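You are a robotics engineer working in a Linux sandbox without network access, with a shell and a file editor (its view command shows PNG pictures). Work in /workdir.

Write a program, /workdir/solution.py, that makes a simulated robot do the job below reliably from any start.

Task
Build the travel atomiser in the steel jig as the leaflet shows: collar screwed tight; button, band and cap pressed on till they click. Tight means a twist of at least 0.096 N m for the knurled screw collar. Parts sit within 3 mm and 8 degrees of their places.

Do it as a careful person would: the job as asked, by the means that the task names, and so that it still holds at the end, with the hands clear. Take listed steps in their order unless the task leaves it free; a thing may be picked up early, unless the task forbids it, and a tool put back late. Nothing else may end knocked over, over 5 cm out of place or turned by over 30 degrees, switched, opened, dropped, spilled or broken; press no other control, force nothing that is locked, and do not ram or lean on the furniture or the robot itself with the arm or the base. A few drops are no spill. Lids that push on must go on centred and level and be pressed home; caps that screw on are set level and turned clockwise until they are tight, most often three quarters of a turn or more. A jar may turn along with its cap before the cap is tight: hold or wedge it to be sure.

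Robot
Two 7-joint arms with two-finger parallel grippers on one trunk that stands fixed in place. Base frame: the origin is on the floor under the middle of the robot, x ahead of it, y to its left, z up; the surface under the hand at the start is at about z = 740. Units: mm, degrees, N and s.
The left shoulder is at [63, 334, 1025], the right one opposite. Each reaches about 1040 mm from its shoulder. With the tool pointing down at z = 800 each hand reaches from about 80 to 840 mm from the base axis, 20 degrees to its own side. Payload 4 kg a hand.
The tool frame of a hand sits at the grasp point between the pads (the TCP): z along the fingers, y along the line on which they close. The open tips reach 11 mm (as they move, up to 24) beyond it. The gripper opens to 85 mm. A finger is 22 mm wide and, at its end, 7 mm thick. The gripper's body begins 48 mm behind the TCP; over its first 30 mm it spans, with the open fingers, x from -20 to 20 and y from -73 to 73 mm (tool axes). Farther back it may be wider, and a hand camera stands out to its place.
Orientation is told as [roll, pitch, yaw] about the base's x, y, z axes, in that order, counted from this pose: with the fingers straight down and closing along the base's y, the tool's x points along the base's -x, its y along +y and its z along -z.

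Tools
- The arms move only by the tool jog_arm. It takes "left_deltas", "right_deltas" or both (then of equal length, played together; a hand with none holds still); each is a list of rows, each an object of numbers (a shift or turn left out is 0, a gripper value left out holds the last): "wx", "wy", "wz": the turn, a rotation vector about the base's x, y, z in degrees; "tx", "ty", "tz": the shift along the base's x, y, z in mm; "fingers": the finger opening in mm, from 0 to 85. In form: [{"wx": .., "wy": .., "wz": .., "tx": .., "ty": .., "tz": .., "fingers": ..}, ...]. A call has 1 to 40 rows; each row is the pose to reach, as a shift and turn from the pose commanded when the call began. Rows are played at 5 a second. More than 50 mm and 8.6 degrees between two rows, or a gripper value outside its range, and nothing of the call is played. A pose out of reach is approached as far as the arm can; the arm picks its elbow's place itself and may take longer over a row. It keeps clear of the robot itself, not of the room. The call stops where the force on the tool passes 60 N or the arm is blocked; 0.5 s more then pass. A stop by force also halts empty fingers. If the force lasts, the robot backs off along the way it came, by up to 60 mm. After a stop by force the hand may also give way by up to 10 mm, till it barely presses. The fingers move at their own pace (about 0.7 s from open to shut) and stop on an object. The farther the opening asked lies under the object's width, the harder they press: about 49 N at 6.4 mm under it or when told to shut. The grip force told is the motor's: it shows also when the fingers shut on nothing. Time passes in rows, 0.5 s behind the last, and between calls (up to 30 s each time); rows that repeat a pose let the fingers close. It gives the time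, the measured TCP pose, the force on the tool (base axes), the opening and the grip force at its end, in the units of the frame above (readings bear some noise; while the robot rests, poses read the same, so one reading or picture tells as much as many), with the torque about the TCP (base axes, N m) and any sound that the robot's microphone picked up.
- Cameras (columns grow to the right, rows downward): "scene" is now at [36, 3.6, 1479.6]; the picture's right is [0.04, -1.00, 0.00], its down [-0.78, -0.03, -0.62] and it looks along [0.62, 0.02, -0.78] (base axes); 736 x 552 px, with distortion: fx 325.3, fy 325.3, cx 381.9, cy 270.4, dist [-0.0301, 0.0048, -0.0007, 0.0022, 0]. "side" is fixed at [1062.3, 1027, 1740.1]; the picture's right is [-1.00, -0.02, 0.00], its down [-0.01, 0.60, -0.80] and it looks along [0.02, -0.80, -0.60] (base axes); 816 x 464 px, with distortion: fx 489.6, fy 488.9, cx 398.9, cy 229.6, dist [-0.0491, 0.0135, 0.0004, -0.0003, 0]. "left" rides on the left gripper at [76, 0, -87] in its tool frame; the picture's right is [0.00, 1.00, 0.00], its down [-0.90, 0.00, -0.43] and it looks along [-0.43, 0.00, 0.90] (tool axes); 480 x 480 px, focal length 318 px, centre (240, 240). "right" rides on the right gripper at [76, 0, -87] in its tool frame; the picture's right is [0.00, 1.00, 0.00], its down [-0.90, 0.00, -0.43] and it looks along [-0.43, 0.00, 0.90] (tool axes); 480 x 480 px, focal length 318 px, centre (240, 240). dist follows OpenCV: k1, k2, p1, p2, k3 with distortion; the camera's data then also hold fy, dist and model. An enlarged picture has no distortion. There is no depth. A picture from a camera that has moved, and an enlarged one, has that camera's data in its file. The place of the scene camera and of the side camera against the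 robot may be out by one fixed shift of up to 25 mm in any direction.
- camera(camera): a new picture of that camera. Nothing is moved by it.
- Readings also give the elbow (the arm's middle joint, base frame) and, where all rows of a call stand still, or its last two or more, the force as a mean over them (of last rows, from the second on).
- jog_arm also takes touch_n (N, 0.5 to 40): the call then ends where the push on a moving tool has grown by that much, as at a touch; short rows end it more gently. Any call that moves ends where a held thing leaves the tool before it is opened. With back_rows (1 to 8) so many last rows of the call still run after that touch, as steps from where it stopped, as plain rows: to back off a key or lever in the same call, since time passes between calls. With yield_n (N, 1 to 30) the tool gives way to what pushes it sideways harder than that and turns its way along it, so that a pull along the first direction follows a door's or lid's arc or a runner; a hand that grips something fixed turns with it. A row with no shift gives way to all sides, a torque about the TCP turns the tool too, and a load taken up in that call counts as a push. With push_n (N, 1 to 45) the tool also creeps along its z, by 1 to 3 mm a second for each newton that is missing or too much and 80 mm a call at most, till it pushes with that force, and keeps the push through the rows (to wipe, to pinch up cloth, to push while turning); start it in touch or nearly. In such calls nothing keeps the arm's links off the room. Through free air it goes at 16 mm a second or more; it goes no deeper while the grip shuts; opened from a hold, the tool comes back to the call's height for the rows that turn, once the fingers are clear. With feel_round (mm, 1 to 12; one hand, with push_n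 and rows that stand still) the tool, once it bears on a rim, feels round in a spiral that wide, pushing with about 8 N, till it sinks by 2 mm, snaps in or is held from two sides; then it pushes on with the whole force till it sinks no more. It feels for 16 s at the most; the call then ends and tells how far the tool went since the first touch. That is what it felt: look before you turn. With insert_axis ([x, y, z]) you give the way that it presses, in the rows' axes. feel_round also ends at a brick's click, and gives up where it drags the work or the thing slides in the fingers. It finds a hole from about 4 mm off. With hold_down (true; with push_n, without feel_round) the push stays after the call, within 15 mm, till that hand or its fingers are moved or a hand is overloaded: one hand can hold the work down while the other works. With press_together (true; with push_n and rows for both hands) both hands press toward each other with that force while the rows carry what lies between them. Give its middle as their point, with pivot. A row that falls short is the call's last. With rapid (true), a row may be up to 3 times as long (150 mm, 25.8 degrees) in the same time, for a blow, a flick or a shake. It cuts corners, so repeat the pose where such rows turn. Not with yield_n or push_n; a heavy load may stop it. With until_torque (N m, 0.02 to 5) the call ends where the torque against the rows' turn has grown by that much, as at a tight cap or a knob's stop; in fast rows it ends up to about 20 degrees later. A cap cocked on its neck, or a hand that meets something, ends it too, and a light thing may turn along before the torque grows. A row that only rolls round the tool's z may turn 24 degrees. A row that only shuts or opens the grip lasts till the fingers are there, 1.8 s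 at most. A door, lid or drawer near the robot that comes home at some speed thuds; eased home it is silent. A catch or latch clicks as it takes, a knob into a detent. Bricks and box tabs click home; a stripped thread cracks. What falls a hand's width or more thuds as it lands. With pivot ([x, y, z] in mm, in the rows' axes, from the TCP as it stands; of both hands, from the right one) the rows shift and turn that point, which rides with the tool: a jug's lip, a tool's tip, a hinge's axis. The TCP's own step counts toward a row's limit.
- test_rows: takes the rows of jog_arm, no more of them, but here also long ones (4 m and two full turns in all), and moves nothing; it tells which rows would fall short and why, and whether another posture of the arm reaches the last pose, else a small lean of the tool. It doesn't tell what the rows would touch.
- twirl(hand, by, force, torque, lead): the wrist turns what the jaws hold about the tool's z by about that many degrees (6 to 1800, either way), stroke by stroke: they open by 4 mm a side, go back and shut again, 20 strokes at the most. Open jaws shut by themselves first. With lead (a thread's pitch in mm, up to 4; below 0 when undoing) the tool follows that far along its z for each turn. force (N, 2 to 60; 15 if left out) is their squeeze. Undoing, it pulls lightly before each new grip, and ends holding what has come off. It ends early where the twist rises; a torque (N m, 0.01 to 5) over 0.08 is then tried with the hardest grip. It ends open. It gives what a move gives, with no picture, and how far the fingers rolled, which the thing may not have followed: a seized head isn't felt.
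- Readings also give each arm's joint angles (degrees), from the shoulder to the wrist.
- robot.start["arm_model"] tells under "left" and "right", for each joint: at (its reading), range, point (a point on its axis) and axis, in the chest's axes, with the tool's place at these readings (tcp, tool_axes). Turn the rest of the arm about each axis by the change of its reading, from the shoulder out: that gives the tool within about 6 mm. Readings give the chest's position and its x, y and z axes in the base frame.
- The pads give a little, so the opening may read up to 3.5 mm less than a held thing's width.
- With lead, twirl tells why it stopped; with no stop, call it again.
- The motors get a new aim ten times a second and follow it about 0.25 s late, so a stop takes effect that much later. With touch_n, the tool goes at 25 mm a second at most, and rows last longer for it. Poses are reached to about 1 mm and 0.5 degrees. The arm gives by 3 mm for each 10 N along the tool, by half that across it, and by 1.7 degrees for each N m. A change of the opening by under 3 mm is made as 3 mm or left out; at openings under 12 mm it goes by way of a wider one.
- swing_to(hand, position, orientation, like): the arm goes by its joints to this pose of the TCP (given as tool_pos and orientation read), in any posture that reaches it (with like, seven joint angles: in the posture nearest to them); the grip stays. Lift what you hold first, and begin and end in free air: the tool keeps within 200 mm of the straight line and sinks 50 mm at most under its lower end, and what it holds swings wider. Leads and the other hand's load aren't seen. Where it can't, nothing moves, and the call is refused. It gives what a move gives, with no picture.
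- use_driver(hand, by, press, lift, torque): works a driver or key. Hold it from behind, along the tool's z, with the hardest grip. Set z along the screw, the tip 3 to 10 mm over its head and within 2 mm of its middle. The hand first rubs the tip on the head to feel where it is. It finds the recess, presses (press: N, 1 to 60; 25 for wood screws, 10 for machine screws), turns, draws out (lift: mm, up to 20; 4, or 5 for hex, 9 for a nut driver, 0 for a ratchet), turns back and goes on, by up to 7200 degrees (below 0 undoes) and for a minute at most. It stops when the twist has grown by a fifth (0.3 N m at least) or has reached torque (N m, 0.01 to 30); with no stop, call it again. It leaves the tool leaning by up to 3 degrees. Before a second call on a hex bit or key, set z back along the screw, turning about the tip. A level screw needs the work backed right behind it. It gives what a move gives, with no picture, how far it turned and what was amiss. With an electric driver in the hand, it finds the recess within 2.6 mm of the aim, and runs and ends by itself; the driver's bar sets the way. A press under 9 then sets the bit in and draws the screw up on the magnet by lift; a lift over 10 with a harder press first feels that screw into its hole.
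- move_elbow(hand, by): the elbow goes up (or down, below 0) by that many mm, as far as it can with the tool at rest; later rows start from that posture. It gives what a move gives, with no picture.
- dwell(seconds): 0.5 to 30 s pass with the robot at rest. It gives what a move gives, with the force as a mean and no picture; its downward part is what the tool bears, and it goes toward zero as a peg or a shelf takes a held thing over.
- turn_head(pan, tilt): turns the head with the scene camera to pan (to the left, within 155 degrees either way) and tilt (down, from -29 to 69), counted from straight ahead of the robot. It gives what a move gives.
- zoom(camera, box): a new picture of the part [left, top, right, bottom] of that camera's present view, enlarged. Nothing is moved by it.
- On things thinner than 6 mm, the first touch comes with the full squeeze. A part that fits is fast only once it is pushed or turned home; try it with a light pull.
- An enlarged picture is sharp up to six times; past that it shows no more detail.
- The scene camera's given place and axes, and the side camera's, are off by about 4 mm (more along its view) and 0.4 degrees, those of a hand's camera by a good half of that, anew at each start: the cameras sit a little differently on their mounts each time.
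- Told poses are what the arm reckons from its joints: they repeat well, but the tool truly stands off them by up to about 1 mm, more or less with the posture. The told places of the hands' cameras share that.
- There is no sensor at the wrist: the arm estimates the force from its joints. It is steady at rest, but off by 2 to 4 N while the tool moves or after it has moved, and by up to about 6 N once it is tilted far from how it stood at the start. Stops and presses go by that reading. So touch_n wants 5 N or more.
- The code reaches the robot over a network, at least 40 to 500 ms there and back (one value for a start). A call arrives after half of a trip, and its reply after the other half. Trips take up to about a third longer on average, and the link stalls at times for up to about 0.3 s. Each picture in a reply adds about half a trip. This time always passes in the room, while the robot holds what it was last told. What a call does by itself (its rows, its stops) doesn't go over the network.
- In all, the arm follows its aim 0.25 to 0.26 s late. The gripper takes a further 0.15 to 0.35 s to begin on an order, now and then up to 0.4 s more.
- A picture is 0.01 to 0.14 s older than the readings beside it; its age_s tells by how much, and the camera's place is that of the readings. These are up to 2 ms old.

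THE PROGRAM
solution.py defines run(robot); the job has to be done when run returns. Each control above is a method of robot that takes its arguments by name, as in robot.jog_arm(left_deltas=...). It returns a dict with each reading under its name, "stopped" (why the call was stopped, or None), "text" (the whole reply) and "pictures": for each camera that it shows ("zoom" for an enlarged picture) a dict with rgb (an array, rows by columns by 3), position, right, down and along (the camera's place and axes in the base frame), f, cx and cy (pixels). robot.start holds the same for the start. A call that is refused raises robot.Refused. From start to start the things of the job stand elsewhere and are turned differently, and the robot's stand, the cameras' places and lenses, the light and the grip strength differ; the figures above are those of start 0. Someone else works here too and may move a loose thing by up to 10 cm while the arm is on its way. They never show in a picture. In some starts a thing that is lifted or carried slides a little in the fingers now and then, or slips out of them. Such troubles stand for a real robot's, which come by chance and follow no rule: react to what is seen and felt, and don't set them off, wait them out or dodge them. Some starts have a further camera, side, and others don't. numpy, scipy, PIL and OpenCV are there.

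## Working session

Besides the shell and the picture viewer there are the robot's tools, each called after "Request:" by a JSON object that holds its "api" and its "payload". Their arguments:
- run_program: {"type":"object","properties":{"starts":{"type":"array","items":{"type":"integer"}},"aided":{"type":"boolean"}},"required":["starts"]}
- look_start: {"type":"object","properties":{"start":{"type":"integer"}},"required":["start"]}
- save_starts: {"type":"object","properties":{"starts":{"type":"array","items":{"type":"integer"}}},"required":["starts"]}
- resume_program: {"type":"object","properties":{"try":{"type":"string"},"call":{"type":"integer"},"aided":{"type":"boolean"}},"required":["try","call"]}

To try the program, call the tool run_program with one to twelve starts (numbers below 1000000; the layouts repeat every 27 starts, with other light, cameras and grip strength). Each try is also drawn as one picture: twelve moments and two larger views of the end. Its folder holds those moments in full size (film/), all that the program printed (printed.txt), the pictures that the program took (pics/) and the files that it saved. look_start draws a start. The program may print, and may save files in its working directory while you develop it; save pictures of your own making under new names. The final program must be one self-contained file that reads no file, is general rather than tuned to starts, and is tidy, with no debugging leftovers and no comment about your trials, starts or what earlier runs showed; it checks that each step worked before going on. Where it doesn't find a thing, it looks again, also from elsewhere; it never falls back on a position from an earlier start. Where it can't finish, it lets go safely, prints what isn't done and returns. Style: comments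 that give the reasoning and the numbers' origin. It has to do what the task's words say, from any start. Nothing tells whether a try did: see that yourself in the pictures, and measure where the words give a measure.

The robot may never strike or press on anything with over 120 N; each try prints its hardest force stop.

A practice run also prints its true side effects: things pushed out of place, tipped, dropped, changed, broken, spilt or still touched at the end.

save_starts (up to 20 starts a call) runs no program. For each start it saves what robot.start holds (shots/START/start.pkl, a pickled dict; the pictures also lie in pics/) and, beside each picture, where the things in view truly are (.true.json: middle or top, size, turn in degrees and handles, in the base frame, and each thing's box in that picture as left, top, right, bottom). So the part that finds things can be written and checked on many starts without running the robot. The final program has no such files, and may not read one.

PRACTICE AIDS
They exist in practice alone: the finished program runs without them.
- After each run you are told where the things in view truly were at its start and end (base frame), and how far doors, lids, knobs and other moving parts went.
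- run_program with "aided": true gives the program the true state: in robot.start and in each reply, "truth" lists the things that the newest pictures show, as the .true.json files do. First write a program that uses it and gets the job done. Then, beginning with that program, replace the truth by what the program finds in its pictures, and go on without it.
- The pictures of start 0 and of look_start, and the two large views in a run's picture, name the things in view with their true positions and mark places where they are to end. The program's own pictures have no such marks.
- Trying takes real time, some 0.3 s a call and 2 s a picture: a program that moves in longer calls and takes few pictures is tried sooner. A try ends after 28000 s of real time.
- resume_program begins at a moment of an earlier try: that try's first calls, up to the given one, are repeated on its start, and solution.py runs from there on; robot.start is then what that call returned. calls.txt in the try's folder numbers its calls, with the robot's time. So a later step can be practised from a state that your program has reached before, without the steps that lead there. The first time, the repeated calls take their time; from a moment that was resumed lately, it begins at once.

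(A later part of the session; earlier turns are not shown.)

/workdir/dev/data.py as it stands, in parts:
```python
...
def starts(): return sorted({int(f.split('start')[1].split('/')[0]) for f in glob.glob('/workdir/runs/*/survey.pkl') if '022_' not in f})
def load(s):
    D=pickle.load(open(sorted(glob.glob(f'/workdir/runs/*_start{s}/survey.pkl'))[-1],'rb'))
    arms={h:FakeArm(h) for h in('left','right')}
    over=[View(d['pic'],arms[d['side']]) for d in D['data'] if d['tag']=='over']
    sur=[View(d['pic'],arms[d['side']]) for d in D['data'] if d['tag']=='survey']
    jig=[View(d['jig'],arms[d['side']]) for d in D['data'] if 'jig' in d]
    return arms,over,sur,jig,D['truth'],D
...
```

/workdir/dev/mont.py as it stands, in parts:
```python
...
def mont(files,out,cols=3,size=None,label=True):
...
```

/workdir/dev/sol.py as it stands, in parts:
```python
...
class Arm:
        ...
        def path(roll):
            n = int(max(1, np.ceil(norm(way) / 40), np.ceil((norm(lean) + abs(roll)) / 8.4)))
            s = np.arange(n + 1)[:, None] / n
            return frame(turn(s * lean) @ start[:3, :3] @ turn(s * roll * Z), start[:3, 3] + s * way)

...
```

```bash
cd /workdir && cat src/a_geometry.py src/b_things.py
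```

```text
"""Builds the travel atomiser in its steel jig.

The leaflet's order is: case, vial, neck seal, pump, collar, button, sleeve, band, cap.

Every part is a square or round body with a known profile. It is found by matching the
profile's edges in the hand cameras' pictures, since the metal mirrors its surroundings and
the vial is glass. For each part a hand and a grasp are chosen that suit both the way it lies
and its place in the jig. Over the jig the part is measured in the fingers, set in under a
force limit, pressed or screwed home, and looked at again.

Units are mm, degrees and N. A pose is a 4 x 4 matrix. A part's own frame has its origin in the
middle of its foot and z along its axis, upward as it sits in the finished atomiser.
"""
from functools import cached_property

import cv2
import numpy as np
from scipy import ndimage, sparse
from scipy.spatial.transform import Rotation

X, Y, Z = np.eye(3)
inv = np.linalg.inv
norm = np.linalg.norm


class Trouble(Exception):
    """A step did not work out; the text says what was seen or felt."""


# ---------------------------------------------------------------------------------------------
# Poses
# ---------------------------------------------------------------------------------------------

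def frame(R=np.eye(3), p=(0.0, 0.0, 0.0)):
    """The pose, or stack of poses, with axes R and origin p."""
    R, p = np.asarray(R, float), np.asarray(p, float)
    T = np.zeros(np.broadcast_shapes(R.shape[:-2], p.shape[:-1]) + (4, 4))
    T[..., :3, :3], T[..., :3, 3], T[..., 3, 3] = R, p, 1.0
    return T


def shift(p):
    return frame(p=p)


def turn(vector):
    """Rotation matrices for rotation vectors in degrees."""
    vector = np.asarray(vector, float)
    flat = Rotation.from_rotvec(vector.reshape(-1, 3), degrees=True).as_matrix()
    return flat.reshape(vector.shape + (3,))


def spin(degrees):
    """Poses that only turn about z."""
    return frame(turn(np.multiply.outer(degrees, Z)))


def turn_between(A, B):
    """The rotation vector, in base axes, that takes pose A's axes to pose B's."""
    return Rotation.from_matrix(B[:3, :3] @ A[:3, :3].T).as_rotvec(degrees=True)


def swing(a, b):
    """The shortest rotation vector from direction a to direction b."""
    axis = np.cross(a, b)
    return unit(axis) * np.degrees(np.arctan2(norm(axis, axis=-1), (a * b).sum(-1)))[..., None]


def turned(T, vector, pivot):
    """Pose T turned about a point."""
    return shift(pivot) @ frame(turn(vector)) @ shift(-np.asarray(pivot)) @ T


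def place(T, points):
    """Points of a pose's (or of each pose's) own frame, in the outer frame."""
    if T.ndim == 2:
        return points @ T[:3, :3].T + T[:3, 3]
    return points @ np.swapaxes(T[..., :3, :3], -1, -2) + T[..., None, :3, 3]


def unit(v):
    return v / np.maximum(norm(v, axis=-1, keepdims=True), 1e-9)


def angle(a, b):
    return np.degrees(np.arccos(np.clip((unit(a) * unit(b)).sum(-1), -1, 1)))


def wrap(degrees, period=360.0):
    return (degrees + period / 2) % period - period / 2


def heading(T):
    return np.degrees(np.arctan2(T[1, 0], T[0, 0]))


def grid(*axes):
    """All combinations of the axes' values, one to a row."""
    return np.stack(np.meshgrid(*axes, indexing="ij"), -1).reshape(-1, len(axes)).astype(float)


def box_distance(points, low, high):
    """Signed distance from points to a box along the axes."""
    d = np.maximum(np.subtract(low, points), np.subtract(points, high))
    return norm(np.maximum(d, 0), axis=-1) + np.minimum(d.max(-1), 0)


# ---------------------------------------------------------------------------------------------
# Shapes
# ---------------------------------------------------------------------------------------------

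def sphere(count):
    """Directions spread evenly over the sphere (a Fibonacci spiral)."""
    z = 1 - (2 * np.arange(count) + 1) / count
    round_z = np.arange(count) * np.pi * (3 - np.sqrt(5))
    return np.stack([np.sqrt(1 - z * z) * np.cos(round_z), np.sqrt(1 - z * z) * np.sin(round_z), z], 1)


class Wires:
    """A shape known only by straight edges, with points along them every `step` mm."""

    SIDES = sphere(600)     # 8 degrees apart

    def __init__(self, segments, step):
        points, ways = [], []
        for a, b in np.asarray(segments, float):
            n = max(2, round(norm(b - a) / step))
            points.append(a + np.outer((np.arange(n) + 0.5) / n, b - a))
            ways.append(np.tile(unit(b - a), (n, 1)))
        self.points, self.ways = np.vstack(points), np.vstack(ways)
        self.weights = np.full(len(self.points), float(step))
        self.middle = self.points.mean(0)

    def in_sight(self, eye):
        return np.ones(len(self.points), bool)

    @cached_property
    def aspects(self):
        """From each side: the points in sight and their weights, padded to one length."""
        weights = np.array([self.in_sight(self.middle + 250 * side) * norm(np.cross(self.ways, side), axis=1)
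                            for side in self.SIDES]) * self.weights
        order = np.argsort(-weights, axis=1)[:, :(weights > 0).sum(1).max()]
        return order, np.take_along_axis(weights, order, 1)


def outline(corners):
    return [(corners[i - 1], corners[i]) for i in range(len(corners))]


class Piece:
    """A profile of (half width, height) corners, swept round z as a square or as a circle.

    A third number in a corner is how surely its edge shows in a picture (1 if left out).
    """

    CELL, LOW, HIGH, WIDE = 0.1, -70.0, 100.0, 60.0     # the distance table; all pieces fit in it

    def __init__(self, square, profile, glass=False):
        self.square, self.glass = square, glass
        self.profile = np.array([(*corner, 1.0)[:3] for corner in profile], float)
        polygon = self.profile[:, :2] - [0, self.LOW]
        polygon[polygon[:, 0] == 0, 0] = -1             # the axis is no surface
        solid = np.zeros((round((self.HIGH - self.LOW) / self.CELL), round(self.WIDE / self.CELL)), np.uint8)
        cv2.fillPoly(solid, [np.round(polygon / self.CELL).astype(np.int32)], 1)
        outside = cv2.distanceTransform(1 - solid, cv2.DIST_L2, cv2.DIST_MASK_PRECISE)
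        inside = cv2.distanceTransform(solid, cv2.DIST_L2, cv2.DIST_MASK_PRECISE)
        self.table = (outside - np.maximum(inside - 1, 0)) * self.CELL

    def distance(self, points):
        x, y, z = points[..., 0], points[..., 1], points[..., 2]
        r = np.maximum(abs(x), abs(y)) if self.square else np.hypot(x, y)
        rc, zc = np.minimum(r, self.WIDE - 1), np.clip(z, self.LOW, self.HIGH - 1)
        near = self.table[((zc - self.LOW) / self.CELL + 0.5).astype(int), (rc / self.CELL + 0.5).astype(int)]
        return near + np.maximum(r - rc, abs(z - zc))

    def edges(self, step, least_gap):
        """Rows of point, direction, weight (in mm of edge) and, for a round wall's outline, its normal."""
        rows, kept = [], []

        def line(a, b, weight, normal=(0, 0, 0)):
            n = max(1, round(norm(b - a) / step))
            for s in (np.arange(n) + 0.5) / n:
                rows.append([*(a + s * (b - a)), *unit(b - a), weight * norm(b - a) / n, *normal])

        quarters = turn(np.outer([0, 90, 180, 270], Z))
        for (r, z, weight), (r2, z2, weight2) in zip(self.profile, np.roll(self.profile, -1, 0)):
            if r == 0:
                continue
            if weight and all(np.hypot(r - a, z - b) >= least_gap for a, b in kept):
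                kept.append((r, z))
                if self.square:
                    for R in quarters:
                        line(R @ [r, -r, z], R @ [r, r, z], weight)
                else:
                    n = max(8, round(2 * np.pi * r / step))
                    for R in turn(np.outer(np.arange(n) * 360 / n, Z)):
                        rows.append([*(R @ [r, 0, z]), *R[:, 1], weight * 2 * np.pi * r / n, 0, 0, 0])
            if r == r2 and abs(z2 - z) > 2.5 and weight * weight2:
                if self.square:     # corners inside a tube are dim
                    for R in quarters:
                        line(R @ [r, r, z], R @ [r, r, z2], min(weight, weight2) * (1 if z2 > z else 0.3))
                elif z2 > z:
                    for R in turn(np.outer(np.arange(0, 360, Solid.FACET), Z)):
                        line(R @ [r, 0, z], R @ [r, 0, z2], min(weight, weight2), R[:, 0])
        return rows


class Solid(Wires):
    """Pieces on one axis, with points along their edges every `step` mm."""

    FACET = 10.0    # a round wall's outline is taken from lines this many degrees apart

    def __init__(self, pieces, step, least_gap=0.0):
        self.pieces = pieces
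        self.square = any(piece.square for piece in pieces)
        rows = np.array([row for piece in pieces for row in piece.edges(step, least_gap)])
        self.points, self.ways, self.weights, self.normals = rows[:, :3], rows[:, 3:6], rows[:, 6], rows[:, 7:]
        corners = np.vstack([piece.profile for piece in pieces])
        self.foot, self.top, self.half = corners[:, 1].min(), corners[:, 1].max(), corners[:, 0].max()
        self.middle = Z * (self.foot + self.top) / 2
        self.hull = self.points[~self.normals.any(1)]
        self.radius = norm(self.hull - self.middle, axis=1).max()

    def distance(self, points):
        return np.min([piece.distance(points) for piece in self.pieces], 0)

    def hides(self, points, eye):
        """Which points this solid hides from the eye (both in its own frame)."""
        ray = unit(eye - points)
        nearest = ((self.middle - points) * ray).sum(1)
        close = np.flatnonzero(norm(points + ray * nearest[:, None] - self.middle, axis=1) < self.radius + 1)
        first = np.maximum(nearest[close] - self.radius, 0.4)
        # Steps of 1.2 mm cannot pass through the thinnest wall (2.5 mm) unnoticed.
        along = first[:, None] + np.arange(0, 2 * self.radius, 1.2)
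        samples = points[close, None] + along[..., None] * ray[close, None]
        hidden = np.zeros(len(points), bool)
        for piece in self.pieces:
            if not piece.glass:
                hidden[close] |= (piece.distance(samples) < -0.12).any(1)
        return hidden

    def in_sight(self, eye):
        """Which edge points show from the eye (in the solid's own frame)."""
        level_ray = unit((eye - self.points) * [1, 1, 0])
        shown = abs((level_ray * self.normals).sum(1)) <= np.sin(np.radians(self.FACET / 2))
        shown[shown] = ~self.hides(self.points[shown], eye)
        return shown


# ---------------------------------------------------------------------------------------------
# The things of the job. Their sizes were measured in enlarged hand-camera pictures.
# ---------------------------------------------------------------------------------------------

def square(*profile, glass=False):
    return Piece(True, profile, glass)


def round_(*profile, glass=False):
    return Piece(False, profile, glass)


class Part:
    """One part: its shape, where the pads may take it, and how it goes into the atomiser.

    holds:  (half width, from height, to height) of each wall that the pads may take
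    seat:   height of its foot over the jig's foot once it is home
    """

    def __init__(self, name, pieces, holds, seat, either_way_up=False):
        self.name, self.holds, self.seat, self.either_way_up = name, holds, seat, either_way_up
        size = max(np.ptp(piece.profile[:, 1]) + 2 * piece.profile[:, 0].max() for piece in pieces)
        self.solid = Solid(pieces, step=np.clip(size / 30, 1.0, 2.5))
        self.sketch = Solid(pieces, step=np.clip(size / 14, 2.5, 5.0), least_gap=2.2)   # for searching


CASE = Part("case", [square((0, 0), (17.2, 0), (17.2, 20), (14.75, 20, 0.5), (14.75, 61.7), (13.4, 61.7),
                            (12.2, 60.4), (12.2, 4, 0), (0, 4))],
            holds=[(14.75, 22, 61.7)], seat=8.0)
VIAL = Part("vial", [square((0, 0), (11.6, 0), (11.6, 69.6), (0, 69.6), glass=True),
                     round_((8, 69.6, 0.5), (8, 79.6), (5.8, 79.6, 0.5), (5.8, 69.6, 0), glass=True),
                     square((0, 4), (9, 4), (9, 58), (0, 58))],     # the scent in it
            holds=[(11.6, 0, 69.6)], seat=12.0)
SEAL = Part("neck seal", [round_((8, 5), (8, 10), (4.25, 10), (2.7, 8.5), (2.7, 0, 0.5), (5.3, 0), (5.3, 5, 0.5))],
            holds=[(8.0, 5, 10)], seat=86.6)
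PUMP = Part("pump", [round_((0, 0), (2, 0), (2, 58, 0.5), (8, 58), (8, 61), (6, 61, 0.5), (6, 72), (5, 73),
                            (2.25, 73, 0.5), (2.25, 78.6), (0, 78.6))],
            holds=[(6.0, 61, 72), (8.0, 58, 61)], seat=38.6)
COLLAR = Part("collar", [round_((11.6, 0), (11.6, 18), (6.9, 18), (6.9, 15.5, 0.3), (8.8, 15.5, 0), (8.8, 0))],
              holds=[(11.6, 0, 18)], seat=84.1)
BUTTON = Part("button", [round_((7, 0), (7, 13), (6, 14), (0, 14), (0, 6), (2.8, 6, 0), (2.8, 0))],
              holds=[(7.0, 0, 13)], seat=111.6)
SLEEVE = Part("sleeve", [square((18.15, 0), (18.15, 32.5), (16.5, 32.5), (15.3, 31.3), (15.3, 1.2), (16.5, 0))],
              holds=[(18.15, 0, 32.5)], seat=28.0, either_way_up=True)
BAND = Part("band", [square((18.5, 0), (18.5, 9.2), (16.5, 9.2), (15.3, 8), (15.3, 1.2), (16.5, 0))],
            holds=[(18.5, 0, 9.2)], seat=60.5, either_way_up=True)
CAP = Part("cap", [square((17.2, 0), (17.2, 62.6), (0, 62.6), (0, 59.6), (12.4, 59.6, 0), (12.4, 1.6), (14, 0))],
           holds=[(17.2, 0, 62.6)], seat=69.7)
PARTS = [CASE, VIAL, SEAL, PUMP, COLLAR, BUTTON, SLEEVE, BAND, CAP]     # in the leaflet's order

JIG_PIECES = [square((0, 0), (45, 0, 0.3), (45, 24), (19.9, 24), (17.9, 21.9), (17.9, 8, 0.3), (0, 8))]
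JIG = Solid(JIG_PIECES, step=3.0)
JIG_SKETCH = Solid(JIG_PIECES, step=6.0, least_gap=3.0)

# The board's frame lies in the middle of its top, with y along it and x from the leaflet toward
# the jig. The jig and the wooden posts that hold the seal and the pump are fixed to it.
BOARD_HALF, BOARD_THICK = np.array([110.0, 220.0]), 12.0
BOARD = Wires(outline([(*(BOARD_HALF * s), 0) for s in ((1, 1), (-1, 1), (-1, -1), (1, -1))]), step=8.0)
JIG_ON_BOARD = shift((30, 0, 0))
POSTS = {SEAL: (Solid([round_((12.2, 0), (12.2, 12), (6, 12, 0), (6, 0, 0))], step=2.0), shift((60, -100, 0)), 7.0),
         PUMP: (Solid([round_((10, 0), (10, 62), (3, 62, 0), (3, 0, 0))], step=2.5), shift((-45, 170, 0)), 4.0)}

# The leaflet is an A3 sheet on a stand, leaning back. Its frame lies on the table under the
# middle of its lower edge, with x out of its face and y along that edge.
LEAFLET_HALF, LEAFLET_HIGH, LEAFLET_DEEP, LEAFLET_LEAN = 210.0, 265.0, 193.0, 28.0
```

```bash
cd /workdir && cat src/c_arm.py src/d_views.py
```

```text
# ---------------------------------------------------------------------------------------------
# The hand and the arm
# ---------------------------------------------------------------------------------------------

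DOWN = np.diag([-1.0, 1.0, -1.0])       # the tool's axes at orientation [0, 0, 0]
PAD_HALF, PAD_LONG, PAD_THICK = 11.0, 37.5, 7.0
WIDE_OPEN = 85.0

# The hand camera in the tool frame, as told: its axes are the picture's right, down and along.
HAND_CAMERA = frame(np.array([[0, 1, 0], [-0.9029, 0, -0.4299], [-0.4299, 0, 0.9029]]).T, (76, 0, -87))
HAND_F, HAND_SIZE = 318.2, 480


def tip(opening):
    """How far the finger tips reach beyond the TCP: 11 mm when open, 24 mm when shut.

    Each pad rides on a link of 57.5 mm that stands straight at an opening of 11 mm.
    """
    return np.sqrt(57.5 ** 2 - (opening / 2 - 5.5) ** 2) - 33.0


def hand_balls(opening):
    """The hand as balls (x, y, z, radius) in the tool frame, the pads' first.

    The sizes come from pictures of the hand. From the knuckles back the balls are a few mm
    too large, as those parts swing wider when the tool is a little off.
    """
    y, t = opening / 2, tip(opening)
    pad = [(x, y + 3.5, t - back, 3.5) for x in (-7.5, 0, 7.5) for back in (3.5, 10, 18, 26, 34)]
    pad += [(x, y + out, t, 0) for x in (-PAD_HALF, PAD_HALF) for out in (0, PAD_THICK)]
    links = [(0, y + 7, t - back, 7) for back in (13, 22, 32)]
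    links += [(x, y + 9, t - 45, 8) for x in (-9, 9)]
    for s in (0, 0.35, 0.7, 1):
        links += [(x, (1 - s) * (y + 24) + s * 63, (1 - s) * (t - 52) - s * 80, 12) for x in (-6, 6)]
    links += [(x, 0.6 * (y + 9) + 5, 0.6 * (t - 45) - 32, 9) for x in (-13, 13)]
    body = [(x, side, -58, 12) for x in (-9, 9) for side in (-24, -8, 8, 24)]
    body += [(0, side, -88, 25) for side in (-22, 22)]
    body += [(0, 0, -back, 44) for back in (130, 165, 200, 240)] + [(0, 0, -WRIST, 58)]
    body += [(-43, 0, -92, 22), (-43, 0, -112, 22), (82, 0, -97, 28), (55, 0, -110, 14)]     # fittings, camera
    body += [(58, side, -150, 31) for side in (-26, 26)]
    mirror = [1, -1, 1, 1]
    return np.vstack([pad, np.multiply(pad, mirror), links, np.multiply(links, mirror), body])


PAD_BALLS = 38

# From robot.start["arm_model"]: shoulder to elbow, elbow to wrist, wrist to TCP.
UPPER_ARM, FOREARM, WRIST = 420.8, 314.4, 309.5
REACH = 729.0       # of the wrist; at the full 735 mm the elbow is straight and the arm loses control


class Arm:
    """One arm: its readings, a model of its posture, and moves to poses in the base frame."""

    def __init__(self, robot, side):
        self.robot, self.side = robot, side
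        self.sign = 1 if side == "left" else -1
        first_joints = np.array(robot.start["arm_model"][side]["point"][:2])
        self.shoulder = np.add(robot.start["chest position"], [*first_joints[0, :2], first_joints[1, 2]])
        self.mount = np.eye(4)      # the hand camera's true pose in its told frame
        self.opening = WIDE_OPEN    # as last asked for
        self.read(robot.start)
        self.aim = self.pose        # rows count from the pose last asked for, not from the one read

    def read(self, reply):
        def value(name):
            return np.array(reply[f"{self.side}_{name}"], float)

        axes = Rotation.from_euler("xyz", value("orientation"), degrees=True).as_matrix() @ DOWN
        self.pose = frame(axes, value("tool_pos"))
        self.force, self.torque = value("contact_force"), value("torque")
        self.width, self.joints, self.elbow = float(value("grip_width")), value("joint angles"), value("elbow")
        self.stopped, self.text = reply["stopped"], reply["text"]

    def posture(self, poses):
        """For tool poses: the wrist's distance from the shoulder, the forearm's direction, and
        the wrist's bend (joint 6) and roll (joint 7), with the elbow up and a little outward."""
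        along = poses[..., :3, 2]
        arm = poses[..., :3, 3] - WRIST * along - self.shoulder
        reach = norm(arm, axis=-1)
        way = arm / reach[..., None]
        d = np.clip(reach, 150, UPPER_ARM + FOREARM - 0.1)[..., None]
        ahead = (d ** 2 + UPPER_ARM ** 2 - FOREARM ** 2) / (2 * d)
        out = unit(np.cross(Z, way))
        up = unit(np.cross(way, out) + 0.3 * self.sign * out)
        forearm = unit((d - ahead) * way - np.sqrt(UPPER_ARM ** 2 - ahead ** 2) * up)
        roll = np.degrees(np.arctan2(-(forearm * poses[..., :3, 1]).sum(-1), (forearm * poses[..., :3, 0]).sum(-1)))
        return reach, forearm, angle(forearm, along), roll

    def strain(self, poses):
        """0 for easy poses, rising toward the joints' ends (117 and 175 degrees), else infinite."""
        reach, _, bend, roll = self.posture(poses)
        cost = (np.maximum(reach - 690, 0) / 30) ** 2 + (np.maximum(bend - 95, 0) / 15) ** 2
        cost += (np.maximum(abs(roll) - 120, 0) / 35) ** 2 + (np.maximum(35 - bend, 0) / 15) ** 2
        return np.where((reach < REACH) & (reach > 330) & (bend < 112) & (bend > 12) & (abs(roll) < 163), cost, np.inf)

    def rows(self, poses, start, fingers=None):
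        rows, last = [], np.zeros(3)
        for T in poses:
            twist = turn_between(start, T)
            last = min(twist, twist - 360 * unit(twist), key=lambda v: norm(v - last))  # may pass a half turn
            step = np.r_[T[:3, 3] - start[:3, 3], last]
            rows.append(dict(zip(("tx", "ty", "tz", "wx", "wy", "wz"), map(float, step))))
            if fingers is not None:
                rows[-1]["fingers"] = float(fingers)
        return rows

    def can_follow(self, poses):
        """Asks the robot whether its joints allow this path."""
        picked = np.unique(np.linspace(0, len(poses) - 1, 30).round().astype(int))
        rows = self.rows([poses[i] for i in picked], self.aim)
        return "fall short" not in self.robot.test_rows(**{self.side + "_deltas": rows})["text"]

    def play(self, poses, fingers=None, **guard):
        """Plays one pose to a row. Returns whether the last one was reached without a stop."""
        if fingers is not None:
            self.opening = fingers
        for first in range(0, len(poses), 40):
            chunk = poses[first:first + 40]
            reply = self.robot.jog_arm(**{self.side + "_deltas": self.rows(chunk, self.aim, fingers)}, **guard)
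            self.read(reply)
            if self.stopped or "out of reach" in self.text:
                self.aim = self.pose
                return False
            self.aim = chunk[-1]
        return True

    def line(self, goal, speed=200.0, start=None):
        """Rows from the present aim straight to the goal. Rows last 0.2 s and may turn 8.6 degrees."""
        start = self.aim if start is None else start
        way, twist = goal[:3, 3] - start[:3, 3], turn_between(start, goal)
        n = int(max(1, np.ceil(norm(way) / (0.2 * speed)), np.ceil(norm(twist) / 8)))
        return [frame(turn(twist * s) @ start[:3, :3], start[:3, 3] + way * s) for s in np.arange(1, n + 1) / n]

    def move(self, goal, speed=200.0, fingers=None, **guard):
        return self.play(self.line(goal, speed), fingers, **guard)

    def move_exactly(self, goal, speed=200.0, fingers=None):
        """The arm leaves out a last step under 1 mm or 0.5 degrees, so this ends with a larger
        one, from above, and a row at rest for the arm to catch up."""
        before = frame(turn(1.2 * goal[:3, 2]) @ goal[:3, :3], goal[:3, 3] + 3 * Z)
        return self.play(self.line(before, speed) + [goal, goal], fingers)

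    def set_fingers(self, opening):
        self.play([self.aim] * 3, opening)

    def across(self, start, goal):
        """Rows from pose to pose, with the tool rolling the way round that joint 7 allows."""
        lean = swing(start[:3, 2], goal[:3, 2])
        short_roll = heading((turn(lean) @ start[:3, :3]).T @ goal[:3, :3])
        way = goal[:3, 3] - start[:3, 3]

        def path(roll):
            n = int(max(1, np.ceil(norm(way) / 40), np.ceil((norm(lean) + abs(roll)) / 8.4)))
            s = np.arange(n + 1)[:, None] / n
            return frame(turn(s * lean) @ start[:3, :3] @ turn(s * roll * Z), start[:3, 3] + s * way)

        rolls = np.unwrap(self.posture(path(short_roll))[3], period=360)
        now = self.sign * self.joints[6]
        end = rolls[-1] - rolls[0] + now + wrap(rolls[0] - now)
        return list(path(short_roll + wrap(end) - end)[1:])


def looking(eye, target, azimuth):
    """The tool pose that puts the camera at the eye, with the picture's top toward the azimuth.

    The fingers fill the picture's lower third, so the target is put 10 degrees over its middle.
    """
    along = unit(np.subtract(target, eye))
    right = unit(np.cross(along, turn(azimuth * Z) @ X))
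    axes = np.stack([right, np.cross(along, right), along], 1) @ turn(-10 * X)
    return frame(axes, eye) @ inv(HAND_CAMERA)


# ---------------------------------------------------------------------------------------------
# Pictures, and matching shapes to their edges
# ---------------------------------------------------------------------------------------------

BINS = 8    # edge directions are told apart in steps of 180 / BINS degrees


class View:
    """A hand camera's picture, with the arm's camera mount and finger opening."""

    def __init__(self, picture, arm):
        axes = np.stack([picture["right"], picture["down"], picture["along"]], 1)
        self.told = frame(Rotation.from_matrix(axes).as_matrix(), picture["position"])
        self.tool = self.told @ inv(HAND_CAMERA)
        self.arm, self.width = arm, arm.width
        self.f, self.rgb = picture["f"], np.ascontiguousarray(picture["rgb"])
        self.centre = np.array([picture["cx"], picture["cy"]]) - 0.5    # pixel middles are whole numbers
        self.size = np.array(self.rgb.shape[1::-1])
        # In logarithms an edge is as strong in the shade as in the light; the 25 keeps the grain of dark faces down.
        self.log = cv2.GaussianBlur(np.log(self.rgb.astype(np.float32) + 25), (0, 0), 0.8)
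        self.free = self.beside_hand()
        self.spread = {}

    @property
    def pose(self):
        return self.told @ self.arm.mount

    @property
    def eye(self):
        return self.pose[:3, 3]

    def pixel(self, points):
        q = place(inv(self.pose), points)
        return self.centre + self.f * q[..., :2] / np.maximum(q[..., 2:], 1.0)

    def scale(self, point):
        """Pixels to a mm at this point."""
        return self.f / max(place(inv(self.pose), point)[2], 1.0)

    def whole(self, pixels):
        """Rows and columns of the nearest pixels."""
        p = np.clip(pixels + 0.5, 0, self.size - 1).astype(int)
        return p[..., 1], p[..., 0]

    def shows(self, points):
        return self.free[self.whole(self.pixel(points))]

    def sample(self, image, pixels):
        """An image of this view's size, read at a two-dimensional array of pixel positions."""
        return cv2.remap(image, pixels.astype(np.float32), None, cv2.INTER_LINEAR, borderMode=cv2.BORDER_REPLICATE)

    def beside_hand(self):
        """The pixels that the hand does not cover, less the picture's rim."""
        free = np.zeros(self.size[::-1], np.uint8)
        free[2:-2, 2:-2] = 1
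        balls = hand_balls(self.width)
        for side in (-1, 1):
            y = side * (self.width / 2 + np.array([-0.5, PAD_THICK + 1]))
            pad = grid([-PAD_HALF - 0.5, PAD_HALF + 0.5], y, tip(self.width) + np.array([1, -PAD_LONG]))
            cv2.fillConvexPoly(free, cv2.convexHull(self.pixel(place(self.tool, pad)).astype(np.int32)), 0)
        for ball in balls[PAD_BALLS:][balls[PAD_BALLS:, 2] > -70]:
            p = place(self.tool, ball[:3])
            cv2.circle(free, tuple(map(int, self.pixel(p))), int(1.15 * ball[3] * self.scale(p)), 0, -1)
        return free > 0

    @cached_property
    def edges(self):
        """Thin edges, from 0 to 1 by their strength, in one layer for each direction."""
        gx, gy = (cv2.Sobel(self.log, cv2.CV_32F, *order, scale=1 / 8) for order in ((1, 0), (0, 1)))
        xx, xy, yy = (cv2.GaussianBlur(p.mean(2), (0, 0), 0.6) for p in (gx * gx, gx * gy, gy * gy))
        power, across = np.hypot(xx - yy, 2 * xy), np.arctan2(2 * xy, xx - yy) / 2
        here = np.indices(power.shape)[::-1].transpose(1, 2, 0)
        step = np.stack([np.cos(across), np.sin(across)], -1)
        crest = (power >= self.sample(power, here + step)) & (power >= self.sample(power, here - step))
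        # Half strength at 2.5 % a pixel: the wood's grain stays under that, the glass lies over it.
        strength = crest * power ** 2 / (power ** 2 + 0.025 ** 4)
        off = [abs(wrap(across * BINS / np.pi - b, BINS)) for b in range(BINS)]
        return np.array([strength * np.clip(2 - 1.6 * o, 0, 1) for o in off], np.float32)

    def evidence(self, slack):
        """For each direction and pixel: what speaks for an edge within `slack` pixels, or against one."""
        slack = int(np.clip(round(slack), 1, 14))
        if slack not in self.spread:
            layers = []
            for edge in self.edges:
                layer = edge
                for d in range(1, slack + 1):
                    edge = cv2.dilate(edge, cv2.getStructuringElement((cv2.MORPH_RECT, cv2.MORPH_CROSS)[d % 2], (3, 3)))
                    layer = np.maximum(layer, edge * (1 - (d / (slack + 1)) ** 1.5))
                # Where edges crowd, as on the leaflet, finding one says less.
                layers.append(layer - 0.2 - 0.5 * cv2.blur(layer, (8 * slack + 9,) * 2))
            self.spread[slack] = (np.array(layers) * 100).astype(np.int8)
        return self.spread[slack] * self.free

    def draw(self, shape, poses):
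        """For each pose, the shape's edge points in sight: pixels, direction layers and weights."""
        M = (inv(self.pose) @ poses).astype(np.float32)
        R, middle = M[:, :3, :3], place(M, shape.middle[None])
        order, weights = shape.aspects
        side = (-(middle @ R)[:, 0] @ shape.SIDES.T).argmax(1)
        q = place(M, shape.points[order[side]].astype(np.float32))
        way = shape.ways[order[side]].astype(np.float32) @ R.transpose(0, 2, 1)
        flat = q[..., :2] / np.maximum(q[..., 2:], 1.0)
        along = way[..., :2] - flat * way[..., 2:]
        layer = np.round(np.arctan2(along[..., 0], -along[..., 1]) * (BINS / np.pi)).astype(int) % BINS
        return self.centre + self.f * flat, layer, weights[side]


def support(shape, poses, views, slack):
    """How well the pictures bear out each pose: mm of edge found within `slack` mm, less mm missed."""
    total = np.zeros(len(poses))
    for view in views:
        pixels, layer, weights = view.draw(shape, poses)
        evidence = view.evidence(slack * view.scale(place(poses[0], shape.middle)))
        total += (evidence[(layer, *view.whole(pixels))] * weights).sum(1) / 100
    return total


def sweep(shape, poses, shifts, views, slack):
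    """The support of every pose under every shift.

    Over a few cm a shift only moves the shape's picture, so each pose is drawn once, and all
    the sums make one product of a sparse matrix with a dense one.
    """
    total = np.zeros((len(poses), len(shifts)), np.float32)
    middle = place(poses, shape.middle[None]).mean((0, 1))
    for view in views:
        pixels, layer, weights = view.draw(shape, poses)
        moved = np.round(view.pixel(middle + shifts) - view.pixel(middle)).astype(int)
        rim = abs(moved).max() + 1
        evidence = np.pad(view.evidence(slack * view.scale(middle)), ((0, 0), (2 * rim,) * 2, (2 * rim,) * 2))
        at = (np.clip(pixels + 0.5, -rim, view.size + rim - 1) + 2 * rim).astype(int)
        cells, which = np.unique(np.ravel_multi_index((layer, at[..., 1], at[..., 0]), evidence.shape), return_inverse=True)
        rows = np.arange(len(poses) + 1) * weights.shape[1]
        drawn = sparse.csr_matrix((weights.astype(np.float32).ravel() / 100, which.ravel(), rows), (len(poses), len(cells)))
        total += drawn @ evidence.ravel()[cells[:, None] + moved @ [1, evidence.shape[2]]].astype(np.float32)
    return total


def nudged(poses, steps, pivot, axes=np.eye(3)):
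    """Poses shifted by steps[:3] and turned by steps[3:], along the given axes, about a point of their own."""
    at = place(poses, pivot[None])[..., 0, :]
    R = turn(steps[..., 3:] @ axes.T) @ poses[..., :3, :3]
    return frame(R, at + steps[..., :3] @ axes.T - R @ pivot)


def climb(shape, poses, views, play, slacks, axes=np.eye(3), penalty=None):
    """Moves each pose uphill in support, by random steps of about `play` that shrink with the slack."""
    chance = np.random.default_rng(0)
    for slack in slacks:
        for size in np.geomspace(1, 0.35, 5) * slack / slacks[0]:
            steps = chance.normal(size=(len(poses), 32, 6)) * (chance.random((len(poses), 32, 6)) < 0.6) * play * size
            steps[:, 0] = 0
            tried = nudged(poses[:, None], steps, shape.middle, axes)
            flat = tried.reshape(-1, 4, 4)
            score = (support(shape, flat, views, slack) - (penalty(flat) if penalty else 0)).reshape(len(poses), -1)
            poses = tried[np.arange(len(poses)), score.argmax(1)]
    order = np.argsort(-score.max(1))
    return poses[order], score.max(1)[order]


class Sighting:
    """A shape's edge points in one view, each paired with the nearest edge across it."""

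    def __init__(self, view, shape, pose, slack, others=(), in_hand=False):
        points = place(pose, shape.points)
        keep = shape.in_sight(place(inv(pose), view.eye))
        pixels = view.pixel(points)
        keep &= ((pixels > 3) & (pixels < view.size - 4)).all(1) if in_hand else view.shows(points)
        for solid, at in others:
            keep[keep] = ~solid.hides(place(inv(at), points[keep]), place(inv(at), view.eye))
        self.view, self.points, pixels = view, shape.points[keep], pixels[keep]
        self.scale = view.scale(place(pose, shape.middle))
        ways = shape.ways[keep] @ pose[:3, :3].T
        along = unit(view.pixel(points[keep] + 0.1 * ways) - pixels)
        self.normals = along[:, ::-1] * [1, -1]
        self.lengths = shape.weights[keep] * norm(np.cross(ways, unit(view.eye - points[keep])), axis=1)
        self.found, self.strengths = pixels, np.zeros(len(pixels))
        if keep.any():
            self.pair(along, max(slack * self.scale, 0.8))

    def pair(self, along, slack):
        across = np.arange(-round(5 * slack) - 3, round(5 * slack) + 4) / 2
        lines = self.found[:, None] + across[:, None] * self.normals[:, None]
        profile = np.mean([self.view.sample(self.view.log, lines + d * along[:, None]) for d in (-2, -1, 0, 1, 2)], 0)
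        slope = np.sqrt(((profile[:, 2:] - profile[:, :-2]) ** 2).mean(2))
        before, here, after, across = slope[:, :-2], slope[:, 1:-1], slope[:, 2:], across[2:-2]
        strength = (here > before) * (here >= after) * here ** 4 / (here ** 4 + 0.02 ** 4)
        best = np.arange(len(here)), (strength * np.exp(-0.5 * (across / slack) ** 2)).argmax(1)
        crest = (before[best] - after[best]) / np.minimum(before[best] - 2 * here[best] + after[best], -1e-9) / 4
        self.found = self.found + (across[best[1]] + np.clip(crest, -0.25, 0.25))[:, None] * self.normals
        self.strengths = strength[best]

    def misses(self, pose):
        """How far, in mm, the edges found lie from those of the shape at this pose."""
        return ((self.view.pixel(place(pose, self.points)) - self.found) * self.normals).sum(1) / self.scale

    def borne_out(self, pose):
        """mm of edge found within half a mm (or a pixel) of its place, and mm of edge in sight."""
        near = abs(self.misses(pose)) < max(0.5, 1 / self.scale)
        return np.array([(self.lengths * self.strengths * near).sum(), self.lengths.sum()])


def least_misses(misses, weights, doubt, x, slack):
    """A robust Gauss-Newton step on the numbers x, each of which is expected within its doubt of 0."""
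    r = misses(x)
    J = np.stack([misses(x + step) - r for step in 0.01 * np.eye(len(x))], 1) / 0.01
    step, prior = np.zeros(len(x)), 1 / np.maximum(doubt, 1e-3) ** 2
    for _ in range(6):
        w = weights / (1 + ((r + J @ step) / (0.5 * slack)) ** 2)
        step = -np.linalg.solve(J.T @ (J * w[:, None]) + np.diag(prior), J.T @ (w * r) + prior * x)
    return x + step


def fit(shape, pose, views, doubt, slacks=(1.5, 1.0, 0.7, 0.5, 0.4), axes=np.eye(3), **sight):
    """The pose near the given one that fits the edges best, and the share of its edges that bear it out."""
    def at(x):
        return nudged(pose, x, shape.middle, axes)

    x = np.zeros(6)
    for slack in slacks:
        seen = [Sighting(view, shape, at(x), slack, **sight) for view in views]
        weights = np.concatenate([s.lengths * s.strengths for s in seen]) * EDGE_WEIGHT
        x = least_misses(lambda x: np.concatenate([s.misses(at(x)) for s in seen]), weights, np.array(doubt), x, slack)
    found, in_sight = np.sum([s.borne_out(at(x)) for s in seen], 0)
    return at(x), found / max(in_sight, 30.0)


EDGE_WEIGHT = 1.0   # of a mm of edge: ten of them together fix its place to about 0.3 mm
```

```bash
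cd /workdir && cat dev/build.py dev/data.py dev/xlib.py dev/x2.py dev/mont.py
```

```text
import sys,glob
src=''.join(open(f).read() for f in sorted(glob.glob('/workdir/src/*.py')))
open('/workdir/dev/sol.py','w').write(src)
for f in sys.argv[1:]: src+='\n\n'+open(f).read()
open('/workdir/solution.py','w').write(src)
import pickle,glob,sys,time,json,re
sys.path.insert(0,'/workdir/dev')
from sol import *
from mont import mont
np.set_printoptions(precision=2,suppress=True,linewidth=170)
KEY={'case':CASE,'vial':VIAL,'seal':SEAL,'pump':PUMP,'collar':COLLAR,'button':BUTTON,'sleeve':SLEEVE,'band':BAND,'cap':CAP}
class FakeArm:
    def __init__(s,side): s.side=side; s.mount=np.eye(4); s.width=85.2; s.sign=1 if side=='left' else -1
def starts(): return sorted({int(f.split('start')[1].split('/')[0]) for f in glob.glob('/workdir/runs/*/survey.pkl') if '022_' not in f})
def load(s):
    D=pickle.load(open(sorted(glob.glob(f'/workdir/runs/*_start{s}/survey.pkl'))[-1],'rb'))
    arms={h:FakeArm(h) for h in('left','right')}
    over=[View(d['pic'],arms[d['side']]) for d in D['data'] if d['tag']=='over']
    sur=[View(d['pic'],arms[d['side']]) for d in D['data'] if d['tag']=='survey']
    jig=[View(d['jig'],arms[d['side']]) for d in D['data'] if 'jig' in d]
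    return arms,over,sur,jig,D['truth'],D
def overlay(v,items,sc=2,box=None):
    im=cv2.resize(v.rgb[:,:,::-1],None,fx=sc,fy=sc,interpolation=cv2.INTER_CUBIC)
    for k,(shape,T) in enumerate(items):
        vis=shape.in_sight(place(inv(T),v.eye))
        for u in (v.pixel(place(T,shape.points[vis]))+.5)*sc-.5:
            if abs(u).max()<5000: cv2.circle(im,tuple(np.round(u*8).astype(int).tolist()),6,[(255,255,0),(255,0,255),(0,0,255),(255,0,0)][k%4],-1,cv2.LINE_AA,3)
    if box is not None:
        c=v.pixel(box[0])*sc; h=box[1]*v.scale(box[0])*sc; z=160/h
        im=cv2.warpAffine(im,np.array([[z,0,160-z*c[0]],[0,z,160-z*c[1]]]),(320,320),flags=cv2.INTER_AREA)
    return im
import pickle
np.set_printoptions(precision=1,suppress=True,linewidth=160)
KEY={'case':CASE,'vial':VIAL,'seal':SEAL,'pump':PUMP,'collar':COLLAR,'button':BUTTON,'sleeve':SLEEVE,'band':BAND,'cap':CAP}
class Spy:
    """wraps robot, remembers truth"""
    def __init__(s,r):
        s.r=r; s.start=dict(r.start); s.start.setdefault('arm_model',pickle.load(open('/workdir/shots/0/start.pkl','rb'))['arm_model']); s.Refused=r.Refused; s.truth={}; s.note(r.start)
    def note(s,rep):
        for t in rep.get('truth',[]) or []: s.truth[t['name'].split()[-1]]=t
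        if rep.get('stopped') or (extra(rep['text']) and 'left_tool_pos' in rep and rep is not s.r.start): print('      >',[e[:130] for e in extra(rep['text'])])
        s.last=rep; return rep
    def __getattr__(s,n):
        f=getattr(s.r,n); return lambda *a,**k:s.note(f(*a,**k))
def extra(text):
    known=('t:','left_','right_','chest','head','left joints','right joints')
    return [l for l in text.split('\n') if not l.startswith(known)]
def brief(a,tag=''):
    print('  ',tag,'p',a.pose[:3,3],'F',a.force,'T',a.torque.round(3).tolist(),'w',a.width,'gf',a.robot.last.get(a.side+'_gripper_force'))
def tool(p,yaw,pitch=0): return frame(turn(Z*yaw)@DOWN@turn(Y*pitch),p)
def spin_to(a,yaw,p):
    cur=heading(a.aim@frame(DOWN)); mid=120*a.sign
    cur=mid+wrap(cur-mid); yaw=mid+wrap(yaw-mid); p0=a.aim[:3,3]
    n=int(max(1,np.ceil(abs(yaw-cur)/8),np.ceil(norm(p-p0)/40)))
    a.play([tool(p0+(p-p0)*s,cur+(yaw-cur)*s) for s in np.arange(1,n+1)/n])
def zoom_at(a,P,half):
    T=a.pose@HAND_CAMERA; q=place(inv(T),np.array(P,float)); u=240+HAND_F*q[:2]/q[2]; h=min(240,max(40,HAND_F*half/q[2]))
    u=np.clip(u,h,480-h)
    return a.robot.zoom(camera=a.side,box=[float(x) for x in (*(u-h),*(u+h))])
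def tr(r,*names):
    for n in names:
        t=r.truth[n]; print('   truth',n,{k:v for k,v in t.items() if k not in('name','box','boxes','size')})
JP=np.array([615,10,752.])
def pick(a,p,yaw,half,tipz,squeeze=3,up=130):
    P=np.r_[p[:2],tipz+tip(2*half)]
    a.move(shift(Z*(max(0,960-a.aim[2,3])))@a.aim)
    spin_to(a,yaw,np.r_[p[:2],960]); a.move_exactly(tool(P+30*Z,yaw),fingers=2*half+14); a.move_exactly(tool(P,yaw),100)
    a.set_fingers(max(0,2*half-squeeze)); brief(a,'grip')
    a.move(tool(P+8*Z,yaw),25); brief(a,'lift')
    a.move(tool(np.r_[p[:2],960],yaw))
def put(a,yaw,half,tipz,before,touch=8,over=3):
    P=np.r_[JP[:2],tipz+tip(2*half)]
    spin_to(a,yaw,np.r_[P[:2],960]); a.move_exactly(tool(P+before*Z,yaw)); brief(a,'hover')
    zoom_at(a,P-Z*50,60)
    a.move(tool(P-over*Z,yaw),25,touch_n=touch); brief(a,'down (want %.1f)'%P[2])
    zoom_at(a,P-Z*30,45)
def leave(a,half):
    a.set_fingers(2*half+12); a.move(shift(Z*40)@a.aim,100); zoom_at(a,JP+Z*70,60); a.move(shift(Z*(960-a.aim[2,3]))@a.aim)
def C(r,n): return np.array(r.truth[n]['centre'])
def hover(a,name,onto,yaw,z):
    r=a.robot
    spin_to(a,yaw,np.r_[JP[:2],max(960,z+10)]); a.move_exactly(tool(np.r_[JP[:2],z],yaw)); 
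    zoom_at(a,a.pose[:3,3]-Z*30,45); d=(C(r,onto)-C(r,name))*[1,1,0]; tr(r,name,onto)
    a.move_exactly(shift(d)@a.aim); zoom_at(a,a.pose[:3,3]-Z*30,45); tr(r,name); brief(a,'hover')
def steps(a,name,n,d,pics=()):
    for i in range(n):
        a.move(shift(-Z*d)@a.aim,25); 
        if i in pics: zoom_at(a,a.pose[:3,3]-Z*20,35)
        print('    step z %.1f aim %.1f'%(a.pose[2,3],a.aim[2,3]),'F',a.force,'w',a.width,a.robot.truth[name]['foot_top_z'],a.robot.truth[name]['tilt'])
def run(robot):
    r=Spy(robot); arms=[Arm(r,'left'),Arm(r,'right')]; data=[]
    def go(a,T):
        path=a.across(a.aim,T); ok=a.can_follow(path); a.play(path+[T])
        if not ok or norm(a.pose[:3,3]-T[:3,3])>2: print(a.side,'ok',ok,'miss %.1f'%norm(a.pose[:3,3]-T[:3,3]),'tcp',T[:3,3],'strain %.1f'%a.strain(T),np.array(a.posture(T))[[0,2,3]] if 0 else [round(float(a.posture(T)[i])) for i in (0,2,3)],a.joints[[3,5,6]])
    def snap(a,tag,tiles=False):
        p=r.camera(camera=a.side)['pictures'][a.side]; z=[]
        if tiles:
            z=[r.zoom(camera=a.side,box=[u,v,u+240,v+240])['pictures']['zoom'] for v in (0,160) for u in (0,240)]
        data.append(dict(side=a.side,tag=tag,pic=p,tiles=z,width=a.width))
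    for a in arms:
        a.move(shift(Z*(1130-a.aim[2,3]))@a.aim)
    for a in arms:
        go(a,looking((600,170*a.sign,1250),(640,170*a.sign,740),0)); snap(a,'over'); data[-1]['jig']=zoom_at(a,C(r,'jig')+12*Z,70)['pictures']['zoom']
    B=C(r,'board')*[1,1,0]+752*Z; J=C(r,'jig')+12*Z
    park=lambda a: go(a,looking((520,480*a.sign,1220),(560,480*a.sign,740),-30*a.sign))
    park(arms[1])
    for a in arms:
        s=a.sign; A=B+[-35*np.sign(J[0]-B[0]),150*s,0]
        for dx,dy,az,back in ((-30,130,-90,0),(85,0,0,30),(-20,-120,-30,20)):
            go(a,looking(A+[dx,dy*s,340],A-back*X,az*s)); snap(a,'survey',True)
            data[-1]['jig']=zoom_at(a,J,70)['pictures']['zoom']
        park(a)
    pickle.dump(dict(data=data,truth=r.truth),open('survey.pkl','wb'))
import sys,cv2,numpy as np,glob
def mont(files,out,cols=3,size=None,label=True):
    ims=[]
    for f in files:
        im=cv2.imread(f) if isinstance(f,str) else f.copy()
        if size: im=cv2.resize(im,(size,size*im.shape[0]//im.shape[1]),interpolation=cv2.INTER_AREA)
        if label and isinstance(f,str): cv2.putText(im,f.split('/')[-1][:-4],(3,14),0,0.5,(255,0,255),1)
        ims.append(im)
    H=max(i.shape[0] for i in ims);W=max(i.shape[1] for i in ims)
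    ims=[cv2.copyMakeBorder(i,0,H-i.shape[0],0,W-i.shape[1],0) for i in ims]
    while len(ims)%cols: ims.append(ims[0]*0)
    cv2.imwrite(out,np.vstack([np.hstack(ims[i:i+cols]) for i in range(0,len(ims),cols)]))
if __name__=='__main__':
    mont(sys.argv[4:],sys.argv[1],int(sys.argv[2]),int(sys.argv[3]) or None)
```

```bash
cd /workdir && head -c 2600 truth.txt; echo; cat > tmp/a.py <<'E'
import sys; sys.path.insert(0,'/workdir/dev')
from data import *
print(starts())
arms,over,sur,jig,truth,D=load(7)
for k,v in truth.items(): print(k,{a:b for a,b in v.items() if a not in('box','boxes')})
mont([v.rgb[:,:,::-1] for v in over+sur],'tmp/m.png',4)
E
python tmp/a.py
```

```text
--- 0 [509.0, 346.8, 1028.0] [448.8, -100.2, 1092.8] [0.0, 0.0, 0.0] [0.0, 0.0, 0.0] ['scene', 'right', 'left', 'side']
   atomiser leaflet             [387.0, 105.0, 873.0] [420.0, 193.0, 265.0] 92.0 0 [740.0, 1005.0] 
   atomiser parts board         [655.0, 90.0, 777.0] [440.0, 220.0, 74.0] 90.0 0 [740.0, 814.0] 
   atomiser pump                [610.0, 260.0, 795.0] [16.0, 16.0, 79.0] 90.0 0 [756.0, 835.0] 
   copper trim band             [604.0, -226.0, 744.0] [37.0, 37.0, 9.0] -87.0 0 [740.0, 749.0] 
   knurled screw collar         [683.0, 331.0, 749.0] [22.0, 23.0, 18.0] -153.0 0 [740.0, 758.0] 
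   leather case sleeve          [522.0, 126.0, 763.0] [36.0, 36.0, 33.0] -138.0 28 [740.0, 786.0] 
   neck seal                    [715.0, -10.0, 764.0] [15.0, 15.0, 10.0] 90.0 0 [759.0, 769.0] 
   spray button                 [627.0, 326.0, 747.0] [14.0, 14.0, 14.0] 152.0 0 [740.0, 754.0] 
   square atomiser case         [573.0, -62.0, 783.0] [34.0, 34.0, 62.0] 63.0 0 [752.0, 814.0] 
   square refill vial           [569.0, 190.0, 792.0] [23.0, 23.0, 80.0] -162.0 0 [752.0, 832.0] 
   steel atomiser jig           [685.0, 90.0, 764.0] [90.0, 90.0, 24.0] 90.0 0 [752.0, 776.0] 
   tall atomiser cap            [569.0, 269.0, 769.0] [34.0, 34.0, 63.0] 53.0 90 [752.0, 786.0] 
--- 1 [506.5, 195.6, 1027.3] [501.2, -210.0, 1013.7] [0.0, 0.0, 0.0] [0.0, 0.0, 0.0] ['scene', 'right', 'left', 'side']
   atomiser leaflet             [382.0, 32.0, 873.0] [420.0, 193.0, 265.0] 89.0 0 [740.0, 1005.0] 
   atomiser parts board         [655.0, -10.0, 777.0] [440.0, 220.0, 74.0] 90.0 0 [740.0, 814.0] 
   atomiser pump                [610.0, 160.0, 795.0] [16.0, 16.0, 79.0] 90.0 0 [756.0, 835.0] 
   copper trim band             [715.0, -180.0, 756.0] [37.0, 37.0, 9.0] 90.0 0 [752.0, 761.0] 
   knurled screw collar         [677.0, 246.0, 749.0] [22.0, 23.0, 18.0] 5.0 0 [740.0, 758.0] 
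   leather case sleeve          [522.0, -146.0, 763.0] [36.0, 36.0, 33.0] 141.0 16 [740.0, 785.0] 
   neck seal                    [715.0, -110.0, 764.0] [15.0, 15.0, 10.0] 90.0 0 [759.0, 769.0] 
   spray button                 [689.0, 197.0, 759.0] [14.0, 14.0, 14.0] 108.0 0 [752.0, 766.0] 
   square atomiser case         [663.0, -111.0, 783.0] [34.0, 34.0, 62.0] 1.0 0 [752.0, 814.0] 
   square refill vial           [564.0, -46.0, 792.0] [23.0, 23.0, 80.0] -71.0 0 [752.0, 832.0] 
   steel atomiser jig           [685.0, -10.0, 764.0] [90.0, 90.0, 24.0] 90.0 0 [752.0, 776.0] 
   tall atomiser cap            [663.0, 75.0, 769.0] [34.0, 34.0, 63.0] -1.0 90 [752.0, 786.0] 
--- 2 [497.2, 219.8, 1041.1] [40
[0, 1, 2, 3, 7, 8, 11, 12, 15, 18, 24]
case {'name': 'square atomiser case', 'centre': [514.0, 57.0, 769.0], 'size': [34.0, 34.0, 62.0], 'yaw': -91.0, 'tilt': 63, 'foot_top_z': [740.0, 798.0]}
vial {'name': 'square refill vial', 'centre': [501.0, 99.0, 775.0], 'size': [23.0, 23.0, 80.0], 'yaw': -91.0, 'tilt': 48, 'foot_top_z': [739.0, 810.0]}
seal {'name': 'neck seal', 'centre': [715.0, -60.0, 764.0], 'size': [15.0, 15.0, 10.0], 'yaw': 90.0, 'tilt': 0, 'foot_top_z': [759.0, 769.0]}
pump {'name': 'atomiser pump', 'centre': [610.0, 210.0, 795.0], 'size': [16.0, 16.0, 79.0], 'yaw': 90.0, 'tilt': 0, 'foot_top_z': [756.0, 835.0]}
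sleeve {'name': 'leather case sleeve', 'centre': [519.0, -28.0, 758.0], 'size': [36.0, 36.0, 33.0], 'yaw': 102.0, 'tilt': 90, 'foot_top_z': [740.0, 776.0]}
collar {'name': 'knurled screw collar', 'centre': [603.0, 279.0, 749.0], 'size': [22.0, 23.0, 18.0], 'yaw': 101.0, 'tilt': 0, 'foot_top_z': [740.0, 758.0]}
button {'name': 'spray button', 'centre': [680.0, 110.0, 759.0], 'size': [14.0, 14.0, 14.0], 'yaw': -28.0, 'tilt': 0, 'foot_top_z': [752.0, 766.0]}
band {'name': 'copper trim band', 'centre': [571.0, -229.0, 744.0], 'size': [37.0, 37.0, 9.0], 'yaw': -66.0, 'tilt': 0, 'foot_top_z': [740.0, 749.0]}
cap {'name': 'tall atomiser cap', 'centre': [657.0, -56.0, 769.0], 'size': [34.0, 34.0, 63.0], 'yaw': -23.0, 'tilt': 90, 'foot_top_z': [752.0, 786.0]}
leaflet {'name': 'atomiser leaflet', 'centre': [398.0, 46.0, 873.0], 'size': [420.0, 193.0, 265.0], 'yaw': 90.0, 'tilt': 0, 'foot_top_z': [740.0, 1005.0]}
jig {'name': 'steel atomiser jig', 'centre': [685.0, 40.0, 764.0], 'size': [90.0, 90.0, 24.0], 'yaw': 90.0, 'tilt': 0, 'foot_top_z': [752.0, 776.0]}
board {'name': 'atomiser parts board', 'centre': [655.0, 40.0, 777.0], 'size': [440.0, 220.0, 74.0], 'yaw': 90.0, 'tilt': 0, 'foot_top_z': [740.0, 814.0]}
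```

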